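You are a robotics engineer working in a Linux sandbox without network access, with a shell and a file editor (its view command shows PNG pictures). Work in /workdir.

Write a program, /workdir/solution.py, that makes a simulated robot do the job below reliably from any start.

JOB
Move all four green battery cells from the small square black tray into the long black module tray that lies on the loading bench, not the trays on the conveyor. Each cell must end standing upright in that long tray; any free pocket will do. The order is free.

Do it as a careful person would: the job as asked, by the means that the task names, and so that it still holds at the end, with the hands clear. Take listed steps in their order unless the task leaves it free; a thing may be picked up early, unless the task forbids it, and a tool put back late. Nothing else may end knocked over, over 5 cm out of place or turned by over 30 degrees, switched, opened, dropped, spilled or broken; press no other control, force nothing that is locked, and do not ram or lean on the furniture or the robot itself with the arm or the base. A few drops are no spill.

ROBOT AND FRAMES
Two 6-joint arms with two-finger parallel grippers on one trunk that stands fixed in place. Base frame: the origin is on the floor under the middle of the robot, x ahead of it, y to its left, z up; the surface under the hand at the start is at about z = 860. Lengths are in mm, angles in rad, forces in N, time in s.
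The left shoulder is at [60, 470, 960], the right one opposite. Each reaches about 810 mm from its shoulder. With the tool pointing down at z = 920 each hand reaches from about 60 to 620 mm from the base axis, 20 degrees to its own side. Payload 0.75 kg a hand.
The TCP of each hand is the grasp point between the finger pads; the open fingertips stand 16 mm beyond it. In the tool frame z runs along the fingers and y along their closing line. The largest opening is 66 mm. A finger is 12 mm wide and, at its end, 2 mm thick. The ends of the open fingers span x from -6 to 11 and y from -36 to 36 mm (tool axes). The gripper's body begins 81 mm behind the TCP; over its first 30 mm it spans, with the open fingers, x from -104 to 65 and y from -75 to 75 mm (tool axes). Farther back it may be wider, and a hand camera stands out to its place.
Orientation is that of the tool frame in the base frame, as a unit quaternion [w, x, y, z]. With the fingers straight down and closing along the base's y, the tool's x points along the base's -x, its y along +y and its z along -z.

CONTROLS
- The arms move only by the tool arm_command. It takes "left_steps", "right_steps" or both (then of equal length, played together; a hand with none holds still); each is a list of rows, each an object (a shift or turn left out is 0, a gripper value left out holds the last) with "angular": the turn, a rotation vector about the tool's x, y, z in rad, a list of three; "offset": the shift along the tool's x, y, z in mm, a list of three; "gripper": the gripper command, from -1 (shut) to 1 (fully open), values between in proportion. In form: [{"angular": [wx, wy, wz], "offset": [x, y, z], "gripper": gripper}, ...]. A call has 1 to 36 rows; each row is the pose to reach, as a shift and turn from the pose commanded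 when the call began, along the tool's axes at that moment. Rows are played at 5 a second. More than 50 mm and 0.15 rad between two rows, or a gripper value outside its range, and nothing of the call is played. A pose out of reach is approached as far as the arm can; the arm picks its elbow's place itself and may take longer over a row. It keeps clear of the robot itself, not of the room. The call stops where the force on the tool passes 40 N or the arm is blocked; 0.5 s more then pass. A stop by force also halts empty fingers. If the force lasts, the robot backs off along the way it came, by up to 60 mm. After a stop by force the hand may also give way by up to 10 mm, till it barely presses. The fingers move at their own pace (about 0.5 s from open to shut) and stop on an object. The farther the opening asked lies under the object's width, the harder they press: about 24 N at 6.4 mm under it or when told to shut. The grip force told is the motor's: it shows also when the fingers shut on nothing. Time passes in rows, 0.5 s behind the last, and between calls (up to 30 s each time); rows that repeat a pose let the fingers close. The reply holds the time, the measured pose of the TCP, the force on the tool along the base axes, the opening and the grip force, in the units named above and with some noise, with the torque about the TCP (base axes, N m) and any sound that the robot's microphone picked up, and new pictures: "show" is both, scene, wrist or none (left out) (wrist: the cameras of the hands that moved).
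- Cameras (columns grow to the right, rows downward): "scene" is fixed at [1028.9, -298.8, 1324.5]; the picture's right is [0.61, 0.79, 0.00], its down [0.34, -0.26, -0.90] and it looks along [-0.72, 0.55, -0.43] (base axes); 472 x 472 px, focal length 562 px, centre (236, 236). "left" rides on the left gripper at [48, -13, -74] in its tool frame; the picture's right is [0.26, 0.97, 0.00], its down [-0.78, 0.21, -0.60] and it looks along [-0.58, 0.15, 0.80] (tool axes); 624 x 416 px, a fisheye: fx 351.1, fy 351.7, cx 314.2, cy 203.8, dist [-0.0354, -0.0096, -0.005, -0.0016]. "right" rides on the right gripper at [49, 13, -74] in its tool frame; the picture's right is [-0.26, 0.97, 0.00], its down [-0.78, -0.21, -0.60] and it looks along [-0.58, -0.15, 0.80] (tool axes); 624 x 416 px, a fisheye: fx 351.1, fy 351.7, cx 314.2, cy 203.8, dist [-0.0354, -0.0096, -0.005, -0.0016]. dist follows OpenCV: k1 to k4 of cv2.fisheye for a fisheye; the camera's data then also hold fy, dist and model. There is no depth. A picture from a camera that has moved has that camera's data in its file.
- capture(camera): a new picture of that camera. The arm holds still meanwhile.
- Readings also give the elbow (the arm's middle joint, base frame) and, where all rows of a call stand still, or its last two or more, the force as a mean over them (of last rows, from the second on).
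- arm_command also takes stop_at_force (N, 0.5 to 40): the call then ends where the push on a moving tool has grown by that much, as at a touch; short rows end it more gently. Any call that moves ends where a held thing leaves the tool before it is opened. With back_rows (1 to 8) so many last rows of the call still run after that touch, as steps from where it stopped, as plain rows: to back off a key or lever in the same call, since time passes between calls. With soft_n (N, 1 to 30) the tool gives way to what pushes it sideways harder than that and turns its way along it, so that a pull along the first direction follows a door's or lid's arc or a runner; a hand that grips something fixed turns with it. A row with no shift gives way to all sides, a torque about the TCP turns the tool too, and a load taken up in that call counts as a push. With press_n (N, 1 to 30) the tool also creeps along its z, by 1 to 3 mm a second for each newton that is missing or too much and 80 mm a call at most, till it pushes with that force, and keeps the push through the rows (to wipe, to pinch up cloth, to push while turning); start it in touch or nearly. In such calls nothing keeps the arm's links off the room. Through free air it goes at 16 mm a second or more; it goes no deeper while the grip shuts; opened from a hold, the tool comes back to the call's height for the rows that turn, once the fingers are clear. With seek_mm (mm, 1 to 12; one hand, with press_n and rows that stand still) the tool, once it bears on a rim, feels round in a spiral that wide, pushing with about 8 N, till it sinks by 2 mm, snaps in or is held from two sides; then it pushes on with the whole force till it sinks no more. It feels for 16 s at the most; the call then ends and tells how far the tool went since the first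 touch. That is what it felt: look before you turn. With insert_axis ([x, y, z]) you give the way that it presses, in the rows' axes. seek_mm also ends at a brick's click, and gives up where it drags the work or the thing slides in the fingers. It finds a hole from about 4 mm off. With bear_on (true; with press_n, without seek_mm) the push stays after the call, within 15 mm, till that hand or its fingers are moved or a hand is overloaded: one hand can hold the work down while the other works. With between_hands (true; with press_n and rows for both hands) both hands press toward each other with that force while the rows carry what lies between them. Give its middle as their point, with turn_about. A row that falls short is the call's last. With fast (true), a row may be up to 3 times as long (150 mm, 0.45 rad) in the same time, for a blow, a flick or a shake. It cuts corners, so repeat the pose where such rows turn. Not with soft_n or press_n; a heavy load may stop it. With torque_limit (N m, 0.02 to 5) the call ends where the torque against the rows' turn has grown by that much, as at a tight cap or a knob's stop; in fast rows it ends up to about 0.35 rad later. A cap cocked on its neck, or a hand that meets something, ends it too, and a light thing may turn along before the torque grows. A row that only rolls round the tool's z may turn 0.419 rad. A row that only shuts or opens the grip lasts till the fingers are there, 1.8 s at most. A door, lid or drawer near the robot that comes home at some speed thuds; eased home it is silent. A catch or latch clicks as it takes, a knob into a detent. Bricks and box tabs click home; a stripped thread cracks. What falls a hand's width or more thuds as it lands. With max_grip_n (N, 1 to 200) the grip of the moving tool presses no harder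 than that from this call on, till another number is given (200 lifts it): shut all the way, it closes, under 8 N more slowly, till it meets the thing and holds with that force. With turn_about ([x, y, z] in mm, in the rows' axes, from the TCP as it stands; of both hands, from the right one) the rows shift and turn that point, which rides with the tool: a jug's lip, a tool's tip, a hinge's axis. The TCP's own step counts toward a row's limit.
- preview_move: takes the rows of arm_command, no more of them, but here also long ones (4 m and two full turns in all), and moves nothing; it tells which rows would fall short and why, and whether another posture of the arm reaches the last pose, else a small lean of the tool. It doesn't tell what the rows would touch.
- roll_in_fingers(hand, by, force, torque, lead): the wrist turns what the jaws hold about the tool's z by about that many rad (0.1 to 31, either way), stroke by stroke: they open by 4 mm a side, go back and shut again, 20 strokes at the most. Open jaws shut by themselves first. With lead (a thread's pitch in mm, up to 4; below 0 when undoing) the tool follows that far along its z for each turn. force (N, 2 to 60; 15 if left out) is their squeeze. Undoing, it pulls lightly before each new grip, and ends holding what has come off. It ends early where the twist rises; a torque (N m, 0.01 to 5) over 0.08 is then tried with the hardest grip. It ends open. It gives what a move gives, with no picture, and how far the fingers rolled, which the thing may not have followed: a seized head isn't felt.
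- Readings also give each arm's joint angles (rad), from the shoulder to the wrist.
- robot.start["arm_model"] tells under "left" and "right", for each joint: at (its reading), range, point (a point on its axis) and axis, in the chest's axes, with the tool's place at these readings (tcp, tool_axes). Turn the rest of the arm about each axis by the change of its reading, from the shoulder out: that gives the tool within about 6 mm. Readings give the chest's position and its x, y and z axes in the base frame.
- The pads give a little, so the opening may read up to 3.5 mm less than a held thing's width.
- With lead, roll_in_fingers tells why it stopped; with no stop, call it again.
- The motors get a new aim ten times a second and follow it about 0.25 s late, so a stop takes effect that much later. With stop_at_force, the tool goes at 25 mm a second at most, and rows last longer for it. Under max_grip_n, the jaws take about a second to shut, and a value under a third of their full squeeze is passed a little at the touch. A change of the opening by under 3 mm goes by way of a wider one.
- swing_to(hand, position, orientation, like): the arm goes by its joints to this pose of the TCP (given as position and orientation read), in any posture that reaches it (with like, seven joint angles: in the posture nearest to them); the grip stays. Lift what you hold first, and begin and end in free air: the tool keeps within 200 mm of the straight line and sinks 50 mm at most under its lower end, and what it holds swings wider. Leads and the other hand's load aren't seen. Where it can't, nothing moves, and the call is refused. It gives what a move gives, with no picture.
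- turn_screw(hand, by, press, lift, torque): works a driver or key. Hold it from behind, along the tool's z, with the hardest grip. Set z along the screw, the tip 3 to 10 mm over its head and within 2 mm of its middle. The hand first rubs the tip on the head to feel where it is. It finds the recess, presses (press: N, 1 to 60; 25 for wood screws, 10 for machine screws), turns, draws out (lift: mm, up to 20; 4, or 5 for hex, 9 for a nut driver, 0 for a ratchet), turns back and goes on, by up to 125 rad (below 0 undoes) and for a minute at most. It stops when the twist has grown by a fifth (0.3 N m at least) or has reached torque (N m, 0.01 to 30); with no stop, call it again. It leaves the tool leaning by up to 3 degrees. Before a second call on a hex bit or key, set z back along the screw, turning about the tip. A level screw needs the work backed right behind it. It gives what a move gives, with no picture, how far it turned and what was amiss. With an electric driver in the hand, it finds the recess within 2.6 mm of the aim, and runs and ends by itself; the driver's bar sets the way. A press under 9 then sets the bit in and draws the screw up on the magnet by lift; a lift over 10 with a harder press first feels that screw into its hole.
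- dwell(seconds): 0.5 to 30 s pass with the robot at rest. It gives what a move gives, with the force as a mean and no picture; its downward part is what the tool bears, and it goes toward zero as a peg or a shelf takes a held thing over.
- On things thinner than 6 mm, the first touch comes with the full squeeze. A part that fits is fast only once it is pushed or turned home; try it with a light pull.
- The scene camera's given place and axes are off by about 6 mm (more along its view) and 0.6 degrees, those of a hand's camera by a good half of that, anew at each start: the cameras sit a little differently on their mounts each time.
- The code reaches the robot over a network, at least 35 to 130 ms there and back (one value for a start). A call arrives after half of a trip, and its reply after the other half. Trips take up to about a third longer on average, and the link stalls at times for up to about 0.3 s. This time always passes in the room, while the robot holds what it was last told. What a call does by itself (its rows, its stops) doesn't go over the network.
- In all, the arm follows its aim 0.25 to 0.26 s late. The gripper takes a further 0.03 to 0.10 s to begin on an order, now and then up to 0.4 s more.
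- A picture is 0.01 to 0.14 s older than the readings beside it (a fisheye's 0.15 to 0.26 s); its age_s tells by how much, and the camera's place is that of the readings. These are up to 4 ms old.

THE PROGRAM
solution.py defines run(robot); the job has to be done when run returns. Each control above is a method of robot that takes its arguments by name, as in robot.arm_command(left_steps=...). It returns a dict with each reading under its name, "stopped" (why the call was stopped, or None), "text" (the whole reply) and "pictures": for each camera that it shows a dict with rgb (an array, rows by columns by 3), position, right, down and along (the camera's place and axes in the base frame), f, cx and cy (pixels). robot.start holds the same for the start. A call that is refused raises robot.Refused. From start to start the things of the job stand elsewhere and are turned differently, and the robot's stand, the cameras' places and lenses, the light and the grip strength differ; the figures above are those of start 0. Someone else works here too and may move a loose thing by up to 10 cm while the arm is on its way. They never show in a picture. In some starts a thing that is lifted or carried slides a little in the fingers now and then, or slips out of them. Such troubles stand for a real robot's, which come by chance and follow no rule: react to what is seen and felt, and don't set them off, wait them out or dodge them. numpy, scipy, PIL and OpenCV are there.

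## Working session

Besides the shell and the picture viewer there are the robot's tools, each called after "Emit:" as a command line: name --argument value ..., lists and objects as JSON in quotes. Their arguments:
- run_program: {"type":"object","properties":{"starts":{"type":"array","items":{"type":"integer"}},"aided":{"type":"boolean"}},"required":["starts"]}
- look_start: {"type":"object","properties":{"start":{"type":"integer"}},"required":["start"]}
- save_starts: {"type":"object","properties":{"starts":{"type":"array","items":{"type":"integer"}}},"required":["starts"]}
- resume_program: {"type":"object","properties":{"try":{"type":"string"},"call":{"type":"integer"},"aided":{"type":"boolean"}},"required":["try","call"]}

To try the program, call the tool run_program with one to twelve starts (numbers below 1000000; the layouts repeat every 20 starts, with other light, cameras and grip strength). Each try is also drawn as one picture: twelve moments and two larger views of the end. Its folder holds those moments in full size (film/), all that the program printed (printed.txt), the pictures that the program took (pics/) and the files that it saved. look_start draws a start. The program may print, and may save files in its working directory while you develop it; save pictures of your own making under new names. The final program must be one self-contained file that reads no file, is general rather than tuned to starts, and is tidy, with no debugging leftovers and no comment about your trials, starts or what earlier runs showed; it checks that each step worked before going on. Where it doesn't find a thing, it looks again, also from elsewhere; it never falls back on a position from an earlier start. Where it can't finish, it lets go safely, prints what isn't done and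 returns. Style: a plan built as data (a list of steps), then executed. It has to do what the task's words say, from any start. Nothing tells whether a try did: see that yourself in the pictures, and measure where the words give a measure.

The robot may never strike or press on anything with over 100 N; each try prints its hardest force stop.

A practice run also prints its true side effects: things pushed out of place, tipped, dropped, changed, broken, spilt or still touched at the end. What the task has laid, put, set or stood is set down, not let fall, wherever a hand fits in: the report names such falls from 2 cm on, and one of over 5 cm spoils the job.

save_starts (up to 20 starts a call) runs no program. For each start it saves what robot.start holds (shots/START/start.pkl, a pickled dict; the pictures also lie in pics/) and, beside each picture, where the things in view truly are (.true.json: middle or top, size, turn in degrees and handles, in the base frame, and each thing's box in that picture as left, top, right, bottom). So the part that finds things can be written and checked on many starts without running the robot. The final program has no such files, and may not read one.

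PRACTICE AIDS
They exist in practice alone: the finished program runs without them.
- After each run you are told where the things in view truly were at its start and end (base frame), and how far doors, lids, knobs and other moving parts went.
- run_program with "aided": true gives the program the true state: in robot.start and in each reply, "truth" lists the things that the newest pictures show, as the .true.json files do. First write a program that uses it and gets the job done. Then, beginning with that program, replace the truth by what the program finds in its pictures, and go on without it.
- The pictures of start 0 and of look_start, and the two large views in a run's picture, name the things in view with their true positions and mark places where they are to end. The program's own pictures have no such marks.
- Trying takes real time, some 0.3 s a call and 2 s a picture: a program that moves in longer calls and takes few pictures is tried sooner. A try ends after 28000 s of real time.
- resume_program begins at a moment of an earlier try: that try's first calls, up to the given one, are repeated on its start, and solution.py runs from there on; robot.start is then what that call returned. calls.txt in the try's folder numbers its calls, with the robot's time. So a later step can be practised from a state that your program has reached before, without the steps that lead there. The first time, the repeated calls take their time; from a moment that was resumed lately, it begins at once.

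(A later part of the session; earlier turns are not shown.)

```bash
cd /workdir/dev; ls -la; cat build.sh; wc -l p*.py dbg.py; cat /workdir/runs/004_start0/trace.txt
```

```text
total 184
drwxr-xr-x 3 agent agent  4096 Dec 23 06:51 .
drwxr-xr-x 8 agent agent  4096 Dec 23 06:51 ..
drwxr-xr-x 2 agent agent  4096 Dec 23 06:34 __pycache__
-rw-r--r-- 1 agent agent  4079 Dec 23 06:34 arm0.py
-rwxr-xr-x 1 agent agent   238 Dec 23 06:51 build.sh
-rw-r--r-- 1 agent agent  2648 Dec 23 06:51 dbg.py
-rw-r--r-- 1 agent agent 48405 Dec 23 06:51 final.py
-rw-r--r-- 1 agent agent  1184 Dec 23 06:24 geo.py
-rw-r--r-- 1 agent agent   683 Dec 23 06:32 kin.py
-rw-r--r-- 1 agent agent  4268 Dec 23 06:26 lat0.py
-rw-r--r-- 1 agent agent  7046 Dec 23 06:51 p1_base.py
-rw-r--r-- 1 agent agent  9038 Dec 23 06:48 p2_trays.py
-rw-r--r-- 1 agent agent 10327 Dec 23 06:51 p3_cells.py
-rw-r--r-- 1 agent agent  8297 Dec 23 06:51 p4_arm.py
-rw-r--r-- 1 agent agent 13697 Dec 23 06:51 p5_job.py
-rw-r--r-- 1 agent agent   538 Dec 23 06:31 t1.py
-rw-r--r-- 1 agent agent   534 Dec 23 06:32 t2.py
-rw-r--r-- 1 agent agent  1148 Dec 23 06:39 t3.py
-rw-r--r-- 1 agent agent   963 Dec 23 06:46 t4.py
-rw-r--r-- 1 agent agent  1703 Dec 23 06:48 t5.py
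-rw-r--r-- 1 agent agent   759 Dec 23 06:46 tv.py
-rw-r--r-- 1 agent agent  9387 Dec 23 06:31 vis.py
#!/bin/bash
cd /workdir/dev
cat p1_base.py p2_trays.py p3_cells.py p4_arm.py p5_job.py > final.py
if [ "$1" = final ]; then cp final.py ../solution.py; else cat final.py dbg.py $2 > ../solution.py; fi
python3 -m py_compile ../solution.py
  182 p1_base.py
  181 p2_trays.py
  214 p3_cells.py
  177 p4_arm.py
  308 p5_job.py
   43 dbg.py
 1105 total
  look #0 l 78 {'long': [541.0, 103.0], 'square': [336.0, 104.0]} rise -2.9 [-4.1 -0.8 -0. ]
  look #0 r 100 {'long': [549.0, 102.0], 'square': [345.0, 110.0]} rise 1.7 [ 1.3 -0.5  0. ]
PLAN
SURVEY
  move #2 r t 6.3 [ 300. -470. 1060.] err [-1.5  0.6 -2.5] rot [ 1.2  0.1 -0.1] lean 0 F [13.1, 1.0, 3.0]
  move #3 l t 9.3 [ 297.7  162.7 1060. ] err [ 0.1  0.7 -2.9] rot [0.3 0.2 0.3] lean 0 F [-9.7, 12.5, -6.5]
  look #4 l 111 {'long': [539.0, 105.0], 'square': [335.0, 105.0]} rise -4.5 [-3.4  2.  -0.1]
    cells [391.  166.5 898.5] 1.00/0.82; [381.   43.6 898.5] 1.00/0.86;
  move #5 l t 12.8 [ 297.7  162.7 1060. ] err [ 2.6 -0.9 -1.2] rot [ 0.3  0.2 -0.2] lean 0 F [11.6, -13.2, 6.9]
  look #6 l 120 {'long': [540.0, 106.0], 'square': [335.0, 105.0]} rise -4.9 [-3.3  2.  -0.1]
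    cells [391.  166.8 898.5] 1.00/0.86; [381.3  43.8 898.5] 1.00/0.87; [257.6  42.7 898.5] 1.00/0.71;
  move #7 l t 15.9 [ 240.6  226.5 1060. ] err [-1.9  1.1  2.6] rot [-0.1 -0.5 -0.2] lean 0 F [10.3, -10.2, 6.4]
  look #8 l 100 {'square': [334.0, 105.0], 'long': [540.0, 107.0]} rise -5.1 [-3.5  2.  -0.1]
    cells [390.7 166.8 898.5] 1.00/0.86; [266.8 166.3 898.5] 1.00/0.85; [381.2  43.6 898.5] 1.00/0.88;
EXECUTE
FIND [391.  166.5 898.5]
  move #10 l t 22.1 [ 300.  470. 1000.] err [-2.7 -3.6 -1.3] rot [-1.1  0.8  0.2] lean 0 F [-0.4, -0.4, 7.1]
  fingers left [ 3.  -1.8 -3.7]
  move #12 l t 26.2 [ 360.9  194.2 1020. ] err [ 0.9  3.  -2.4] rot [ 1.2 -0.2  0. ] lean 0 F [-11.6, 11.7, -6.4]
  look #13 l 111 {'long': [542.0, 107.0], 'square': [338.0, 105.0]} rise -5.1 [-3.5  1.9 -0.1]
    cells [393.4 167.3 898.5] 1.00/0.81; [261.3  42.4 898.5] 1.00/0.88;
GRASP
  move #14 l t 28.9 [ 398.4  165.2 1000. ] err [ 0.6  0.  -1.5] rot [ 0.1 -0.1  0. ] lean 0 F [-14.2, 11.7, -6.4]
  move #15 l t 30.1 [398.4 165.2 966.3] err [ 1.2 -0.2  1.5] rot [-0.2 -0.1  0. ] lean 0 F [2.2, -2.3, 7.6]
  look #16 l 104 {'long': [543.0, 108.0], 'square': [339.0, 105.0]} rise -5.5 [-3.4  1.9 -0.1]
    cells [393.6 167.4 898.5] 1.00/0.81; [262.1  40.6 898.5] 1.00/0.78;
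  move #17 l t 33.4 [398.7 165.2 923.3] err [ 0.5 -1.6 -0.7] rot [-0.1  0.1 -0.1] lean 0 F [2.6, -0.9, 7.5]
  look #18 l 59 {'long': [544.0, 109.0], 'square': [340.0, 104.0]} rise -5.2 [-3.5  2.  -0.1]
    cells [394.2 167.3 898.5] 1.00/0.86;
  move #19 l t 35.7 [399.2 165.2 911.4] err [-1.5  0.5  0.8] rot [-0.1 -0.1  0.1] lean 0 F [1.3, -2.8, 6.5]
  look #20 l 43 {'long': [545.0, 110.0], 'square': [340.0, 104.0]} rise -5.0 [-3.4  1.9 -0.1]
    cells [394.  167.5 898.5] 1.00/0.88;
LIFT
  move #22 l t 40.6 [397.9 166.2 936.7] err [ 0.   1.8 -5.8] rot [0.7 0.9 0.5] lean 0 F [0.1, 0.0, -10.1]
  move #23 l t 42.3 [ 397.9  168.  1000. ] err [-0.3  0.3  1.4] rot [-0.1 -0.1  0.3] lean 1 F [1.1, 0.3, -9.3]
  look #24 l 84 {'long': [543.0, 107.0], 'square': [337.0, 105.0]} rise -5.8 [-3.5  1.9 -0.1] held [-2.   0.2 10.4] [ 0.3 -0.6] 0.79
CARRY
    cells [261.2  42.2 898.5] 1.00/0.89;
  move #25 l t 45.2 [478.4 192.4 998.2] err [ 0.5 -3.   2.1] rot [-0.6 -0.1 -0.5] lean 1 F [-20.7, 12.4, -8.6]
  look #26 l 63 {'long': [544.0, 107.0]} rise -5.5 [-3.6  1.9 -0.1] held [-1.7  0.2 10.5] [ 0.3 -0.5] 0.80
    cells [385.5  46.1 898.5] 1.00/0.88;
INSERT
  move #27 l t 48.1 [480.4 192.9 960.3] err [1.  2.4 1.1] rot [ 0.3 -0.1 -0.3] lean 1 F [5.2, -3.8, 5.1]
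  look #28 l 62 {'long': [545.0, 107.0], 'square': [339.0, 104.0]} rise -4.7 [-3.4  1.8 -0.1] held [-1.8  0.2 10.6] [ 0.2 -0.4] 0.77
    foot [ 0.4  3.  50.3] aim 49.0
    cells [386.2  42.4 898.5] 1.00/0.78;
  move #29 l t 50.8 [480.9 192.4 940.4] err [-0.8 -2.   3.2] rot [-0.2 -0.1  0.2] lean 0 F [2.8, -2.1, 5.9]
  look #30 l 57 {'long': [545.0, 107.0]} rise -4.4 [-3.2  1.7 -0.1] held [-2.1 -0.  10.5] [ 0.3 -0.5] 0.80
    foot [-0.9 -1.9 31.5] aim 29.0
  move #31 l t 53.4 [480.7 192.3 933.3] err [ 0.9  1.5 -1.5] rot [-0.3 -0.1 -0.4] lean 1 F [0.5, -0.7, 4.8]
  look #32 l 49 {'long': [546.0, 108.0]} rise -4.7 [-3.3  1.8 -0.1] held [-1.7  0.3 10.6] [ 0.3 -0.4] 0.80
    foot [ 1.4  2.5 19.5] aim 22.0
  move #33 l t 55.3 [481.  192.3 931.9] err [-2.7 -2.  -0.5] rot [0.2 0.5 0.1] lean 1 F [-18.1, 11.5, -4.2]
  look #34 l 53 {'long': [545.0, 107.0]} rise -4.8 [-3.3  1.8 -0.1] held [-1.8  0.1 10.2] [ 0.4 -0.5] 0.79
    foot [-2.4 -2.3 20.7] aim 20.5
  move #35 l t 57.5 [480.8 192.3 930. ] err [1.3 0.6 0.9] rot [-0.1 -0.1 -0. ] lean 1 F [9.8, -6.1, 3.0]
  look #36 l 53 {'long': [546.0, 107.0]} rise -4.8 [-3.2  1.8 -0.1] held [-1.9 -0.1 10.6] [ 0.3 -0.4] 0.79
    foot [ 1.1  0.5 19.4] aim 19.0
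  move #37 l t 59.4 [480.9 192.4 929.4] err [-0.5 -1.  -1.3] rot [-0.   0.2  0.5] lean 1 F [16.6, -9.3, 2.0]
  look #38 l 52 {'long': [546.0, 108.0]} rise -4.7 [-3.2  1.7 -0.1] held [-1.7  0.1 10.6] [ 0.3 -0.6] 0.79
    foot [-1.1 -0.9 16.6] aim 18.0
  move #39 l t 62.4 [481.4 192.4 914.4] err [ 3.2 -1.9  8.3] rot [-1.3 -1.6 -0.3] lean 1 F [7.4, -4.2, 11.9]
  look #40 l 42 {'long': [547.0, 108.0]} rise -4.6 [-3.1  1.7 -0.1] held [-1.2  0.1  8.8] [-9.6  1.1] 0.83
    foot [-1.3 -0.  13.3] aim 3.0
  move #41 l t 64.7 [480.2 193.  939.2] err [ -4.6   2.6 -13.6] rot [ 1.5  2.2 -0.3] lean 10 F [19.7, -10.7, 0.1]
  look #42 l 43 {'long': [547.0, 109.0]} rise -5.5 [-3.1  1.7 -0.1] held [-2.2  0.1  8.9] [-1.4  0. ] 0.80
    foot [-0.8  0.2 14.8] aim 29.0
  move #43 l t 67.0 [480.2 193.6 931.8] err [-0.4 -0.4  4.7] rot [-0.4 -0.5  0.5] lean 1 F [-18.5, 10.9, -4.0]
  look #44 l 56 {'long': [546.0, 108.0]} rise -5.5 [-3.2  1.7 -0.1] held [-2.  -0.1  8.5] [-1.4 -0. ] 0.79
    foot [ 0.3 -0.  27.1] aim 22.0
  move #45 l t 70.8 [480.3 192.7 912.7] err [ 1.7 -0.5  9.4] rot [-0.4 -0.8 -0.4] lean 1 F [-8.7, 4.2, 12.4]
  look #46 l 44 {'long': [546.0, 108.0]} rise -6.9 [-3.2  1.8 -0.1] held [-1.5 -0.1  7.1] [-1.5 -0.2] 0.79
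    foot [ 2.3 -1.1 12.9] aim 3.0
  move #47 l t 73.3 [480.7 192.9 938.6] err [-1.   2.2 -7.7] rot [ 0.2  0.8 -0.2] lean 1 F [-7.2, 4.7, -7.4]
  look #48 l 50 {'long': [543.0, 109.0]} rise -16.4 [-2.8  1.8 -0.1] held [ 5.5 -2.7 -4.6] [ 3.5 -2.7] 0.60
    foot [-1.4  2.3 25.6] aim 29.0
  move #49 l t 75.6 [485.8 192.  926.7] err [-0.   0.6 -3.1] rot [0.4 0.3 0.2] lean 4 F [-20.2, 12.2, -4.4]
!! TROUBLE the cell is not to be seen between the fingers
PLAN
EXECUTE
LIFT
  move #51 l t 79.0 [486.  192.6 881.9] err [-0.3 -0.6 -6. ] rot [0.1 0.4 0.2] lean 0 F [-2.8, 0.3, -8.4]
!! TROUBLE the left arm cannot reach [ 486.  192. 1000.]
PLAN
EXECUTE
LIFT
  move #52 l t 81.1 [485.7 192.  900.9] err [-1.   0.3 -0.6] rot [-0.2  0.3 -0. ] lean 0 F [-3.5, 2.4, -8.5]
!! TROUBLE the left arm cannot reach [ 485.  192. 1000.]
PLAN
EXECUTE
LIFT
  move #53 l t 83.1 [484.7 192.3 925.3] err [0.8 0.6 5.5] rot [-0.2 -0.5  0.3] lean 0 F [-23.0, 14.3, -10.3]
!! TROUBLE the left arm cannot reach [ 486.  193. 1000.]
PLAN
EXECUTE
LIFT
  move #54 l t 85.2 [485.5 192.9 955.8] err [-0.1 -0.2  0.7] rot [-0.1 -0.1  0. ] lean 0 F [-25.4, 14.9, -12.6]
!! TROUBLE the left arm cannot reach [ 485.  193. 1000.]
PLAN
EXECUTE
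LIFT
  move #55 l t 87.2 [485.4 192.7 981.5] err [-0.3 -0.2  0.2] rot [ 0.1  0.1 -0. ] lean 0 F [-27.5, 15.7, -14.7]
!! TROUBLE the left arm cannot reach [ 485.  192. 1000.]
PLAN
EXECUTE
LIFT
!! TROUBLE the left arm cannot reach [ 485.  192. 1007.]
PLAN
EXECUTE
LIFT
!! TROUBLE the left arm cannot reach [ 485.  192. 1007.]
PLAN
EXECUTE
LIFT
!! TROUBLE the left arm cannot reach [ 485.  192. 1007.]
PLAN
EXECUTE
LIFT
!! TROUBLE the left arm cannot reach [ 485.  192. 1007.]
PLAN
EXECUTE
LIFT
!! TROUBLE the left arm cannot reach [ 485.  192. 1007.]
PLAN
EXECUTE
LIFT
!! TROUBLE the left arm cannot reach [ 485.  192. 1007.]
real 118 cpu 16
```

```bash
cd /workdir/dev; cat p1_base.py p2_trays.py
```

```text
"""Moves four battery cells from the square tray into pockets of the long tray.

The arms are soft and their readings are some degrees off, so all fine work goes by the hand cameras:
the lattice of pockets in each picture gives the camera's true tilt and height, and a cylinder fitted
to a cell's outline gives the cell's pose, in a pocket, lying loose or between the fingers.
A survey yields a plan, a list of steps; a step that fails its check leads to a new survey and plan.

Lengths are in mm, angles in rad.
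"""
import copy
from dataclasses import dataclass
from functools import cached_property

import cv2
import numpy as np
from scipy import ndimage
from scipy.spatial import cKDTree
from scipy.spatial.transform import Rotation

# The parts.
BENCH_Z = 860.0
FLOOR_Z = BENCH_Z + 6.0               # of a pocket
TRAY_TOP_Z = BENCH_Z + 20.0
THROAT_Z = TRAY_TOP_Z - 2.8           # where a pocket's chamfer ends and its dark bore begins
HIDDEN_Z = THROAT_Z - 1.2             # a cell in a pocket is seen down to here
POCKET_R = 9.3
ROW_PITCH, COLUMN_PITCH = 20.6, 24.7  # neighbouring columns are staggered by half a row
ROWS, COLUMNS = 8, {"square": 6, "long": 20}
TRAY_SIZE = {"square": (192.0, 188.0), "long": (192.0, 534.0)}
CELL_COUNT, CELL_R, CELL_LENGTH = 4, 9.0, 65.0

# The gripper, in tool axes. A finger's y counts outward from its pad.
FULL_OPENING = 66.0
TIP_CORNER = np.array([7.0, 0.0, 16.0])
PAD_MIDDLE = np.array([2.0, 0.0, 6.0])
FINGER_HULL = np.array([(7, 0, 16), (-4, 0, 16), (7, 3, 16), (-4, 3, 16), (13, 4, -45), (-25, 5, -45), (16, 22, -30),
                        (22, 32, -42), (22, 45, -65), (-25, 45, -65), (15, 7, -65), (-25, 7, -65)], float)

# The work.
TRAVEL_Z = 1000.0                     # the hand, and a cell hanging from it, pass over standing cells
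LOOKOUT_Z = 1060.0
GRIP_DEPTH = 22.0                     # from a cell's top down to the pads' middle
RELEASE_OPENING = 38.0
CELL_SPACING = 62.0                   # leaves room for the fingers between placed cells
LEANS = np.radians([0, 8, 16, 24, 32, 40])
ROUNDS = 12

UP = np.array([0.0, 0.0, 1.0])
FLAT = np.array([1.0, 1.0, 0.0])


class Trouble(Exception):
    """A step did not pass its check."""


# ---------------------------------------------------------------- geometry

def length(v):
    return np.linalg.norm(v, axis=-1)


def apart(a, b):
    """Horizontal distance."""
    return length(np.asarray(a)[..., :2] - np.asarray(b)[..., :2])


def unit(v):
    return v / np.maximum(length(v)[..., None], 1e-9)


def at_height(point, z):
    return point * FLAT + z * UP


def turn(rotvec):
    return Rotation.from_rotvec(rotvec).as_matrix()


def rotvec_of(matrix):
    return Rotation.from_matrix(matrix).as_rotvec()


def heading(angle):
    return np.stack([np.cos(angle), np.sin(angle), np.zeros_like(angle)], -1)


def bearing(v):
    return np.arctan2(v[1], v[0])


def tool_axes(yaw, lean):
    """The tool facing along yaw, its camera behind it, its fingers leaning forward from straight down."""
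    return turn(yaw * UP) @ turn([0, -lean, 0]) @ np.diag([-1.0, 1.0, -1.0])


def grid(*axes):
    """All combinations of the values, a row each."""
    return np.stack(np.meshgrid(*axes, indexing="ij"), -1).reshape(-1, len(axes))


def robust_fit(misses, x, slack, tolerances):
    """Least squares over misses(x) that slights those beyond each tolerance in turn. slack: how far x may plausibly be from 0."""
    x, firmness = np.array(x, float), np.diag(0.5 / np.asarray(slack, float)) ** 2
    for tolerance in tolerances:
        now = misses(x)
        slopes = np.array([misses(x + nudge) - now for nudge in 1e-4 * np.eye(len(x))]) / 1e-4
        step = np.zeros_like(x)
        for _ in range(5):
            weighted = slopes / (1 + ((now + step @ slopes) / tolerance) ** 2)
            step = -np.linalg.solve(weighted @ slopes.T + firmness, weighted @ now + firmness @ x)
        x += step
    return x


class Camera:
    """A picture with its lens and its pose (p, R)."""

    def __init__(self, picture):
        self.p = np.array(picture["position"], float)
        self.R = Rotation.from_matrix(np.column_stack([picture[k] for k in ("right", "down", "along")])).as_matrix()
        self.f = np.array([picture["f"], picture.get("fy", picture["f"])])
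        self.c = np.array([picture["cx"], picture["cy"]])
        self.k = np.array(picture["dist"]) if picture.get("model") == "fisheye" else None
        rgb = picture["rgb"].astype(np.float32)
        self.size = np.array(rgb.shape[1::-1])
        self.grey = rgb.mean(2)
        self.shade = np.log(self.grey + 10)
        self.lime = rgb[..., 1] - rgb[..., 2]
        red, green, blue = np.moveaxis(cv2.GaussianBlur(rgb, (0, 0), 0.7), 2, 0)
        self.green = (green - blue > 0.33 * green + 8) & (red < 0.92 * green) & (red > 0.4 * green)
        self.hidden = np.zeros(self.green.shape, np.uint8)

    def at(self, p, R):
        moved = copy.copy(self)
        moved.p, moved.R = p, R
        return moved

    def _stretch(self, angle):
        return np.polyval([*self.k[::-1], 1.0], np.minimum(angle, 1.25) ** 2)

    def project(self, points):
        local = (np.asarray(points) - self.p) @ self.R
        if self.k is None:
            return local[..., :2] / np.maximum(local[..., 2:], 1e-3) * self.f + self.c
        radius = np.hypot(local[..., 0], local[..., 1]) + 1e-9
        angle = np.arctan2(radius, local[..., 2])
        return local[..., :2] * (angle * self._stretch(angle) / radius)[..., None] * self.f + self.c

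    def rays(self, pixels):
        xy = (np.asarray(pixels, float) - self.c) / self.f
        if self.k is None:
            return unit(np.concatenate([xy, np.ones_like(xy[..., :1])], -1)) @ self.R.T
        radius = angle = length(xy)[..., None] + 1e-9
        for _ in range(8):
            angle = radius / self._stretch(angle)
        return np.concatenate([xy * np.sin(angle) / radius, np.cos(angle)], -1) @ self.R.T

    def on_level(self, pixels, z):
        rays = self.rays(pixels)
        return self.p + rays * ((z - self.p[2]) / np.minimum(rays[..., 2:], -0.05))

    def sample(self, image, pixels):
        return ndimage.map_coordinates(image, [pixels[..., 1], pixels[..., 0]], output=float, order=1, mode="nearest")

    def pick(self, mask, pixels):
        index = np.clip(np.rint(pixels), 0, self.size - 1).astype(int)
        return mask[index[..., 1], index[..., 0]] > 0

    def inside(self, pixels):
        return ((pixels >= 1) & (pixels <= self.size - 2)).all(-1)

    def clear(self, pixels):
        return self.inside(pixels) & ~self.pick(self.hidden, pixels)

    def cover(self, mask, points, margin):
        """Marks in mask where the convex body with these corners appears."""
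        edges = points[:, None, None] + (points[None, :, None] - points[:, None, None]) * np.linspace(0, 1, 5)[:, None]
        hull = cv2.convexHull(np.rint(self.project(edges.reshape(-1, 3))).astype(np.int32))
        cv2.fillConvexPoly(mask, hull, 1)
        cv2.polylines(mask, [hull], True, 1, 2 * margin + 1)


# ---------------------------------------------------------------- seeing trays

def find_pockets(cam):
    """Centres of the empty pockets in view: dark discs of the right size at tray height."""
    footprint = cam.on_level(grid(*(np.linspace(0, n - 1, 12) for n in cam.size)), THROAT_Z)[:, :2]
    reach = min(2.2 * (cam.p[2] - THROAT_Z), 420.0)
    low, high = np.maximum(footprint.min(0), cam.p[:2] - reach), np.minimum(footprint.max(0), cam.p[:2] + reach)
    if (high - low).min() < 40:
        return np.zeros((0, 3))
    step = 1.3
    xs, ys = np.meshgrid(np.arange(low[0], high[0], step), np.arange(low[1], high[1], step), indexing="ij")
    level = np.dstack([xs, ys, np.full_like(xs, THROAT_Z)])
    pixels = cam.project(level).astype(np.float32)
    plan_view = cv2.remap(cam.shade, pixels, None, cv2.INTER_LINEAR)

    radius = np.hypot(*np.mgrid[-9:10, -9:10]) * step
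    weight = (radius < POCKET_R + 2) / (radius < POCKET_R + 2).sum()
    disc = np.tanh((radius - POCKET_R + 0.4) / 0.9)
    disc -= (disc * weight).sum()
    disc /= np.sqrt((disc ** 2 * weight).sum())

    def smear(image, kernel):
        return cv2.filter2D(image.astype(np.float32), -1, kernel.astype(np.float32))

    variance = smear(plan_view ** 2, weight) - smear(plan_view, weight) ** 2
    match = smear(plan_view, weight * disc) / np.sqrt(np.maximum(variance, 0) + 0.002)
    match[smear(cam.inside(pixels), weight) < 0.99] = 0
    centres = level[(match == cv2.dilate(match, np.ones((11, 11)))) & (match > 0.42)]
    return fit_rims(cam, centres) if len(centres) else centres


def fit_rims(cam, centres):
    """Shifts each centre to the middle of the rim round it, and drops those without a round rim."""
    spokes, radii = heading(np.arange(32) * np.pi / 16), np.arange(6.0, 12.1, 0.2)
    design = spokes + UP
    centres = centres.copy()
    for _ in range(2):
        profile = cam.sample(cam.shade, cam.project(centres[:, None, None] + spokes[:, None] * radii[:, None]))
        rim = radii[ndimage.gaussian_filter1d(profile, 2, axis=2, order=1, mode="nearest").argmax(2)]
        weight = np.ones_like(rim)
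        for _ in range(4):
            circle = np.linalg.solve(design.T @ (weight[..., None] * design), ((weight * rim) @ design)[..., None])[..., 0]
            weight = 1 / (1 + ((rim - circle @ design.T) / 0.5) ** 2)
        centres += circle * FLAT
    return centres[weight.mean(1) > 0.58]


def link_pockets(pockets):
    """Groups pockets into patches of lattice: (members, their (half row, column) numbers, yaw)."""
    if len(pockets) < 8:
        return []
    xy = pockets[:, :2]
    tree = cKDTree(xy)
    steps = xy[tree.query(xy, 2)[1][:, 1]] - xy
    free, patches = set(range(len(xy))), []
    for seed in np.argsort([-len(near) for near in tree.query_ball_point(xy, 45)]):
        along = steps[seed]
        if seed not in free or not 0.78 < length(along) / ROW_PITCH < 1.22:
            continue
        across = np.array([-along[1], along[0]]) * COLUMN_PITCH / ROW_PITCH
        neighbours = np.array([(2, 0), (-2, 0), (1, 1), (1, -1), (-1, 1), (-1, -1)])
        numbers, queue = {seed: np.zeros(2, int)}, [seed]
        for here in queue:
            for hop, miss, there in zip(neighbours, *tree.query(xy[here] + neighbours @ [along / 2, across])):
                if miss < 4.2 and there in free and there not in numbers:
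                    numbers[there] = numbers[here] + hop
                    queue.append(there)
        if len(queue) >= 8:
            free -= set(queue)
            patches.append((np.array(queue), np.array(list(numbers.values())), bearing(along)))
    return patches


def lattice(pose, numbers):
    """Places of the sites with these (half row, column) numbers in a lattice at pose (x, y, yaw)."""
    axes = np.array([heading(pose[2]) * ROW_PITCH / 2, heading(pose[2] + np.pi / 2) * COLUMN_PITCH])
    return at_height(pose, THROAT_Z) + np.asarray(numbers) @ axes


def level_camera(cam, pivot):
    """Corrects the camera's tilt (about pivot) and height so that the pockets form true lattices.

    Gives the camera, the pockets and the patches as (pose, numbers); without patches the camera is unchanged."""
    guess = cam

    def posed(x):
        tilt = turn(x[:3] * FLAT)
        return guess.at(pivot + tilt @ (guess.p - pivot) + x[2] * UP, tilt @ guess.R)

    def misses(x):
        sites = [lattice(pose, numbers) for (_, numbers, _), pose in zip(patches, x[3:].reshape(-1, 3))]
        return ((posed(x).project(np.vstack(sites)) - pixels[linked]) * trust).ravel()

    for _ in range(3):
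        pockets = find_pockets(cam)
        patches = link_pockets(pockets)
        if not patches:
            return guess, pockets, []
        pixels, linked = cam.project(pockets), np.concatenate([members for members, _, _ in patches])
        trust = np.sqrt(length(pockets[linked] - cam.p) / 200)[:, None]
        start = [0, 0, 0] + [v for members, _, yaw in patches for v in (*pockets[members[0], :2], yaw)]
        best = robust_fit(misses, start, [0.1, 0.1, 30] + [1e5] * 3 * len(patches), (50, 10, 2, 0.8, 0.4))
        before, cam = cam, posed(best)
        if length(rotvec_of(cam.R @ before.R.T)) < 0.02 and abs(cam.p[2] - before.p[2]) < 5:
            break
    pockets, good = cam.on_level(pixels, THROAT_Z), []
    for (members, numbers, _), pose in zip(patches, best[3:].reshape(-1, 3)):
        fits = apart(lattice(pose, numbers), pockets[members]) < 1.2
        if fits.sum() >= 8 and fits.mean() > 0.7:
            good.append((pose, numbers[fits]))
    return (cam if good else guess), pockets, good


def pocket_numbers(kind):
    """(half row, column) numbers of a tray's pockets, counted from its first."""
    row, column = grid(range(ROWS), range(COLUMNS[kind])).T
    return np.column_stack([2 * row + column % 2, column])


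@dataclass
class Tray:
    kind: str
    yaw: float
    pockets: np.ndarray

    @property
    def middle(self):
        return self.pockets.mean(0)

    def margins(self, points):
        """How far the points lie within the tray's long sides and within its ends."""
        return np.array(TRAY_SIZE[self.kind]) / 2 - np.abs((points - self.middle) @ turn(self.yaw * UP))[..., :2]

    def covers(self, point, beyond=0.0):
        return self.margins(point).min(-1) > -beyond

    def nearest(self, point):
        return self.pockets[apart(self.pockets, point).argmin()]


def pocket_evidence(cam, pockets, sites):
    """For each site: 1 where a pocket is seen, -1 where there is plainly none, less where the picture hardly tells."""
    spokes = heading(np.arange(12) * np.pi / 6)
    bore, rim = (cam.project(sites[:, None] + radius * spokes) for radius in (6.0, POCKET_R + 2))
    near_cell = cv2.dilate(cam.green.astype(np.uint8), np.ones((15, 15)))
    in_view = (cam.clear(rim) & ~cam.pick(near_cell, rim)).all(1) & (apart(sites, cam.p) < 2 * (cam.p[2] - THROAT_Z))
    flat = np.median(cam.sample(cam.shade, rim), 1) - np.median(cam.sample(cam.shade, bore), 1) < 0.1
    miss = cKDTree(pockets).query(sites)[0]
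    return np.select([miss < 2, (4 < miss) & (miss < 13), in_view & flat], [1.0, -1.0, -1.0], 0.0)


def identify_trays(cam, pockets, patches, known):
    """Tells which tray each patch belongs to and where that tray ends. Where the picture leaves it open, known decides."""
    trays = {}
    for pose, numbers in sorted(patches, key=lambda patch: (np.ptp(patch[1][:, 1]) < COLUMNS["square"], -len(patch[1]))):
        if any(tray.covers(lattice(pose, numbers)).mean() > 0.5 for tray in trays.values()):
            continue
        low, high = numbers.min(0) - [18, 22], numbers.max(0) + [19, 23]
        sites = lattice(pose, grid(range(low[0], high[0]), range(low[1], high[1])))
        evidence = pocket_evidence(cam, pockets, sites)
        for other in trays.values():
            evidence[other.covers(sites, POCKET_R)] = -1
        penalty = np.where(evidence > 0, -0.15, -evidence).reshape(high - low)
        penalty[tuple((numbers - low).T)] = -2
        choices = []
        for kind in sorted(set(COLUMNS) - set(trays)):
            window = pocket_numbers(kind)
            firsts = grid(*(range(a - 2, b + 3) for a, b in zip(numbers.max(0) - window.max(0), numbers.min(0))))
            windows = firsts[firsts.sum(1) % 2 == 0][:, None] + window
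            if len(windows):
                middles = lattice(pose, windows.mean(1))
                drift = (apart(middles, known[kind].middle) if kind in known
                         else 60 + 0.03 * apart(middles, lattice(pose, numbers.mean(0))))
                cost = 2 * len(numbers) + penalty[tuple(np.moveaxis(windows - low, 2, 0))].sum(1) + np.minimum(drift, 150) / 30
                choices.append((cost.min(), Tray(kind, pose[2], lattice(pose, windows[cost.argmin()]))))
        choices.sort(key=lambda choice: choice[0])
        if choices and choices[0][0] < 8 + len(numbers) / 4 and (len(choices) == 1 or choices[1][0] > choices[0][0] + 1.5):
            trays[choices[0][1].kind] = choices[0][1]
    return trays
```

```bash
cd /workdir/dev; cat p3_cells.py
```

```text
# ---------------------------------------------------------------- seeing cells

@dataclass
class Cell:
    """One cell, or an array of guesses at one. The axis points from its foot to its top."""
    middle: np.ndarray
    axis: np.ndarray
    support: float = 0.0  # the share of its outline that the picture bears out

    @property
    def foot(self):
        return self.middle - self.axis * CELL_LENGTH / 2

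    @property
    def top(self):
        return self.middle + self.axis * CELL_LENGTH / 2

    @property
    def upright(self):
        return self.axis[2] > np.cos(0.2)

    def carried(self, p, R):
        """This cell, given in the frame (p, R), in the frame that those are given in."""
        return Cell(p + self.middle @ R.T, self.axis @ R.T, self.support)

    def surface(self, eye, spots, floor, radius=CELL_R):
        """Points on the side, none of them under the height floor. spots holds (along, around):
        along goes from -1 (foot) to 1, around from -1 to 1 over the part that faces the eye."""
        middle, axis = self.middle[..., None, :], self.axis[..., None, :]
        along = np.maximum(spots[:, 0] * CELL_LENGTH / 2, (floor - middle[..., 2]) / np.maximum(axis[..., 2], 0.01))
        out = eye - middle
        out = out - axis * (out * axis).sum(-1, keepdims=True)
        angle = (spots[:, 1] * np.arccos(np.minimum(CELL_R / length(out), 0.9)))[..., None]
        normal = np.cos(angle) * unit(out) + np.sin(angle) * np.cross(axis, unit(out))
        return middle + axis * along[..., None] + radius * normal

    def hull(self):
        across = unit(np.cross(self.axis, [0.6, 0.5, 0.1]))
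        rim = turn(self.axis * np.arange(12)[:, None] * np.pi / 6) @ across * CELL_R
        return np.vstack([self.foot + rim, self.top + rim])


SIDES = grid(np.linspace(-0.93, 0.93, 16), [-1.0, 1.0])
ARCS = grid([-1.0, 1.0], np.linspace(-0.85, 0.85, 14))
CAP_RIM = grid([1.0], np.concatenate([np.linspace(1.1, 2.1, 9), -np.linspace(1.1, 2.1, 9)]))


def best_guess(cam, green, guesses, floor):
    """Of the guesses, the one that is most green within its outline and least just outside, and that score.

    What lies under the height floor is taken as hidden in a pocket."""
    def share(points):
        pixels = cam.project(points)
        seen = cam.clear(pixels)
        return (cam.pick(green, pixels) & seen).sum(-1) / (seen.sum(-1) + 3)

    within = guesses.surface(cam.p, grid(np.linspace(-0.92, 0.92, 9), [-0.6, 0, 0.6]), floor + 3)
    outside = np.concatenate([guesses.surface(cam.p, SIDES[::3], floor, CELL_R + 2.5),
                              guesses.surface(cam.p, ARCS[1::3] * [1.12, 1], floor - 4)], -2)
    score = share(within) - 0.7 * share(outside)
    best = score.argmax()
    return Cell(guesses.middle[best], guesses.axis[best]), score[best]


def trace_outline(cam, cell, floor, reach):
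    """For the outline's spots in view: the spot, its outward normal in the picture, the nearest edge, whether there is one."""
    sides = SIDES[cell.middle[2] + SIDES[:, 0] * cell.axis[2] * CELL_LENGTH / 2 > floor + 3]
    cap = CAP_RIM if unit(cam.p - cell.top) @ cell.axis > 0.25 else CAP_RIM[:0]
    spots = np.vstack([sides, ARCS, cap])
    on_side, on_arc, on_cap = np.repeat(np.eye(3, dtype=bool), [len(sides), len(ARCS), len(cap)], 1)
    points = cell.surface(cam.p, spots, floor)
    pixels = cam.project(points)
    ahead = cam.project(cell.surface(cam.p, spots + 0.01 * np.column_stack([on_side, ~on_side]), floor)) - pixels
    beyond = np.where(on_arc[:, None], points + spots[:, :1] * cell.axis, cell.surface(cam.p, spots, floor, CELL_R + 1))
    normals = unit(ahead[:, ::-1] * [1, -1])
    normals *= np.sign(((cam.project(beyond) - pixels) * normals).sum(1))[:, None]

    steps = np.arange(-reach - 2, reach + 2, 0.25)
    lines = pixels[:, None] + normals[:, None] * steps[:, None]
    profile = np.where(on_cap[:, None], cam.sample(cam.grey, lines) / 3, cam.sample(cam.lime, lines))
    fall = -4 * ndimage.gaussian_filter1d(profile, 3, axis=1, order=1, mode="nearest")
    crests = fall * (fall == ndimage.maximum_filter1d(fall, 5, axis=1)) * (np.abs(steps) <= reach)
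    edge = np.arange(len(spots)), (crests / (1 + (steps / reach) ** 2)).argmax(1)
    found = crests[edge] > 4
    seen = cam.clear(pixels) & (found | ~on_cap)
    return spots[seen], normals[seen], lines[edge][seen], found[seen]


def fit_cell(cam, guess, floor, slack):
    """Fits the guess to the picture's edges. slack: how far its middle (x, y, z) and its axis may plausibly be off."""
    frame = unit(np.cross(guess.axis, [0.6, 0.5, 0.1]))
    frame = np.array([frame, np.cross(guess.axis, frame)])
    scale = cam.f[0] / length(guess.middle - cam.p)

    def posed(x):
        return Cell(guess.middle + x[:3], unit(guess.axis + x[3:] @ frame))

    def misses(x):
        return ((cam.project(posed(x).surface(cam.p, spots, floor)) - edges) * normals).sum(1)

    x = np.zeros(5)
    for reach in (4.0, 2.5, 1.2, 0.7):
        spots, normals, edges, found = trace_outline(cam, posed(x), floor, max(reach * scale, 2.0))
        if found.sum() < 12:
            return Cell(guess.middle, guess.axis)
        x = robust_fit(lambda x: misses(x)[found], x, [*slack, slack[-1]], [max(0.3 * reach * scale, 0.5)])
    cell = posed(x)
    cell.support = (found & (np.abs(misses(x)) < max(0.45 * scale, 1.0))).sum() / (len(found) + 6)
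    return cell


def find_cells(cam, trays, held):
    """The cells in view other than the held one: in pockets, standing free or lying."""
    explained, cells = np.zeros_like(cam.hidden), []
    cam = copy.copy(cam)
    cam.hidden = cam.hidden.copy()
    if held is not None:
        cam.cover(cam.hidden, held.hull(), 5)
    for _ in range(2 * CELL_COUNT):
        rest = cv2.morphologyEx((cam.green & (cam.hidden + explained == 0)).astype(np.uint8), cv2.MORPH_OPEN, np.ones((3, 3)))
        count, labels, stats, _ = cv2.connectedComponentsWithStats(rest)
        if count < 2 or stats[1:, cv2.CC_STAT_AREA].max() < 50:
            break
        blob = labels == 1 + stats[1:, cv2.CC_STAT_AREA].argmax()
        cell = explain_blob(cam, blob, trays)
        if cell is None:
            explained[blob] = 1
        else:
            cells.append(cell)
            cam.cover(explained, cell.hull(), 3)
    return cells


def explain_blob(cam, blob, trays):
    """The cell that best accounts for a green blob, or None."""
    pixels = np.argwhere(blob)[:, ::-1]
    pixels = pixels[np.linspace(0, len(pixels) - 1, 70).astype(int)]
    if apart(cam.on_level(pixels, TRAY_TOP_Z), cam.p).min() > 3.0 * (cam.p[2] - TRAY_TOP_Z):
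        return None

    def standing(foot_z):
        middles = at_height(np.vstack([cam.on_level(pixels, foot_z + z) for z in (25, 38, 52)]), foot_z + CELL_LENGTH / 2)
        return Cell(middles, np.tile(UP, (len(middles), 1)))

    def lying(level):
        middles, axes = cam.on_level(pixels, level + CELL_R), heading(np.arange(15) * np.pi / 15)
        return Cell(np.repeat(middles, len(axes), 0), np.tile(axes, (len(middles), 1)))

    def fitted(guesses, floor, slack):
        guess, score = best_guess(cam, blob, guesses, floor)
        return fit_cell(cam, guess, floor, slack) if score > 0.35 else guess

    socketed = fitted(standing(FLOOR_Z), HIDDEN_Z, [10, 10, 0.05, 0.01])
    if socketed.support > 0.6 and any(apart(tray.nearest(socketed.foot), socketed.foot) < 3.5 for tray in trays.values()):
        return socketed
    fits = [socketed] + [fitted(standing(level), 0, [10, 10, 0.2, 0.01]) for level in (BENCH_Z, TRAY_TOP_Z)]
    fits += [fitted(lying(level), 0, [10, 10, 1, 0.1]) for level in (BENCH_Z, TRAY_TOP_Z)]
    best = max(fits, key=lambda cell: cell.support)
    return best if best.support > 0.45 else None


def find_held_cell(cam, expected, pad, R, floor):
    """The cell between the fingers, searched for round the expected one. pad and R: the pads' middle and the tool's axes."""
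    cam = copy.copy(cam)
    cam.hidden = np.zeros_like(cam.hidden)
    slack = [5, 5, 5, 0.15]
    cell = fit_cell(cam, expected, floor, slack)
    if cell.support < 0.7:
        tilt, slide, shift = grid(np.arange(-0.6, 0.61, 0.1), np.arange(-45, 15, 3.0), np.arange(-9, 10, 3.0)).T
        axes = turn(tilt[:, None] * R[:, 1]) @ expected.axis
        middles = pad + axes * slide[:, None] + np.cross(axes, R[:, 1]) * shift[:, None]
        guess, _ = best_guess(cam, cam.green, Cell(middles, axes), floor)
        cell = max(cell, fit_cell(cam, guess, floor, slack), key=lambda fit: fit.support)
    return cell if cell.support > 0.45 else None


def green_spots(cam):
    """Rough places on the bench of all that is green in a far view."""
    count, _, stats, centres = cv2.connectedComponentsWithStats(cam.green.astype(np.uint8))
    places = cam.on_level(centres[1:], TRAY_TOP_Z + 25)
    areas = stats[1:, cv2.CC_STAT_AREA] * (length(places - cam.p) / cam.f[0]) ** 2
    on_bench = (places[:, 0] > 100) & (places[:, 0] < 780) & (np.abs(places[:, 1]) < 650)
    return list(places[on_bench & (areas > 6 * CELL_R * CELL_R / 3)])


def find_finger_offset(cam, opening):
    """Where the fingers truly are, against their drawing, from the tips' corners on a light ground; or None.

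    cam is posed in the tool's frame."""
    corners, pixels = [], []
    for side in (-1, 1):
        corner = TIP_CORNER + [0, side * opening / 2, 0]
        centre = cam.project(corner)
        outward = unit(cam.project(corner + [1.0, -0.5 * side, 0.6]) - centre)
        window = centre + grid(*[np.arange(-32, 32, 0.5)] * 2)
        window = window[length(window - centre) < 32]
        grey = cam.sample(cam.grey, window)
        ahead, (dark, light) = (window - centre) @ outward, np.percentile(grey, [3, 70])
        finger = grey < (dark + light) / 2
        if light < 1.8 * dark + 20 or ahead[finger].max() > 25:
            return None
        tip = window[finger][ahead[finger].argmax()]
        if not 0.1 < finger[length(window - tip) < 10].mean() < 0.35:
            return None
        corners.append(corner)
        pixels.append(tip + outward)

    def misses(offset):
        return (cam.project(corners + offset) - pixels).ravel()

    offset = robust_fit(misses, np.zeros(3), [10] * 3, (50, 50))
    return offset if np.abs(misses(offset)).max() < 2.5 and length(offset) < 10 else None
```

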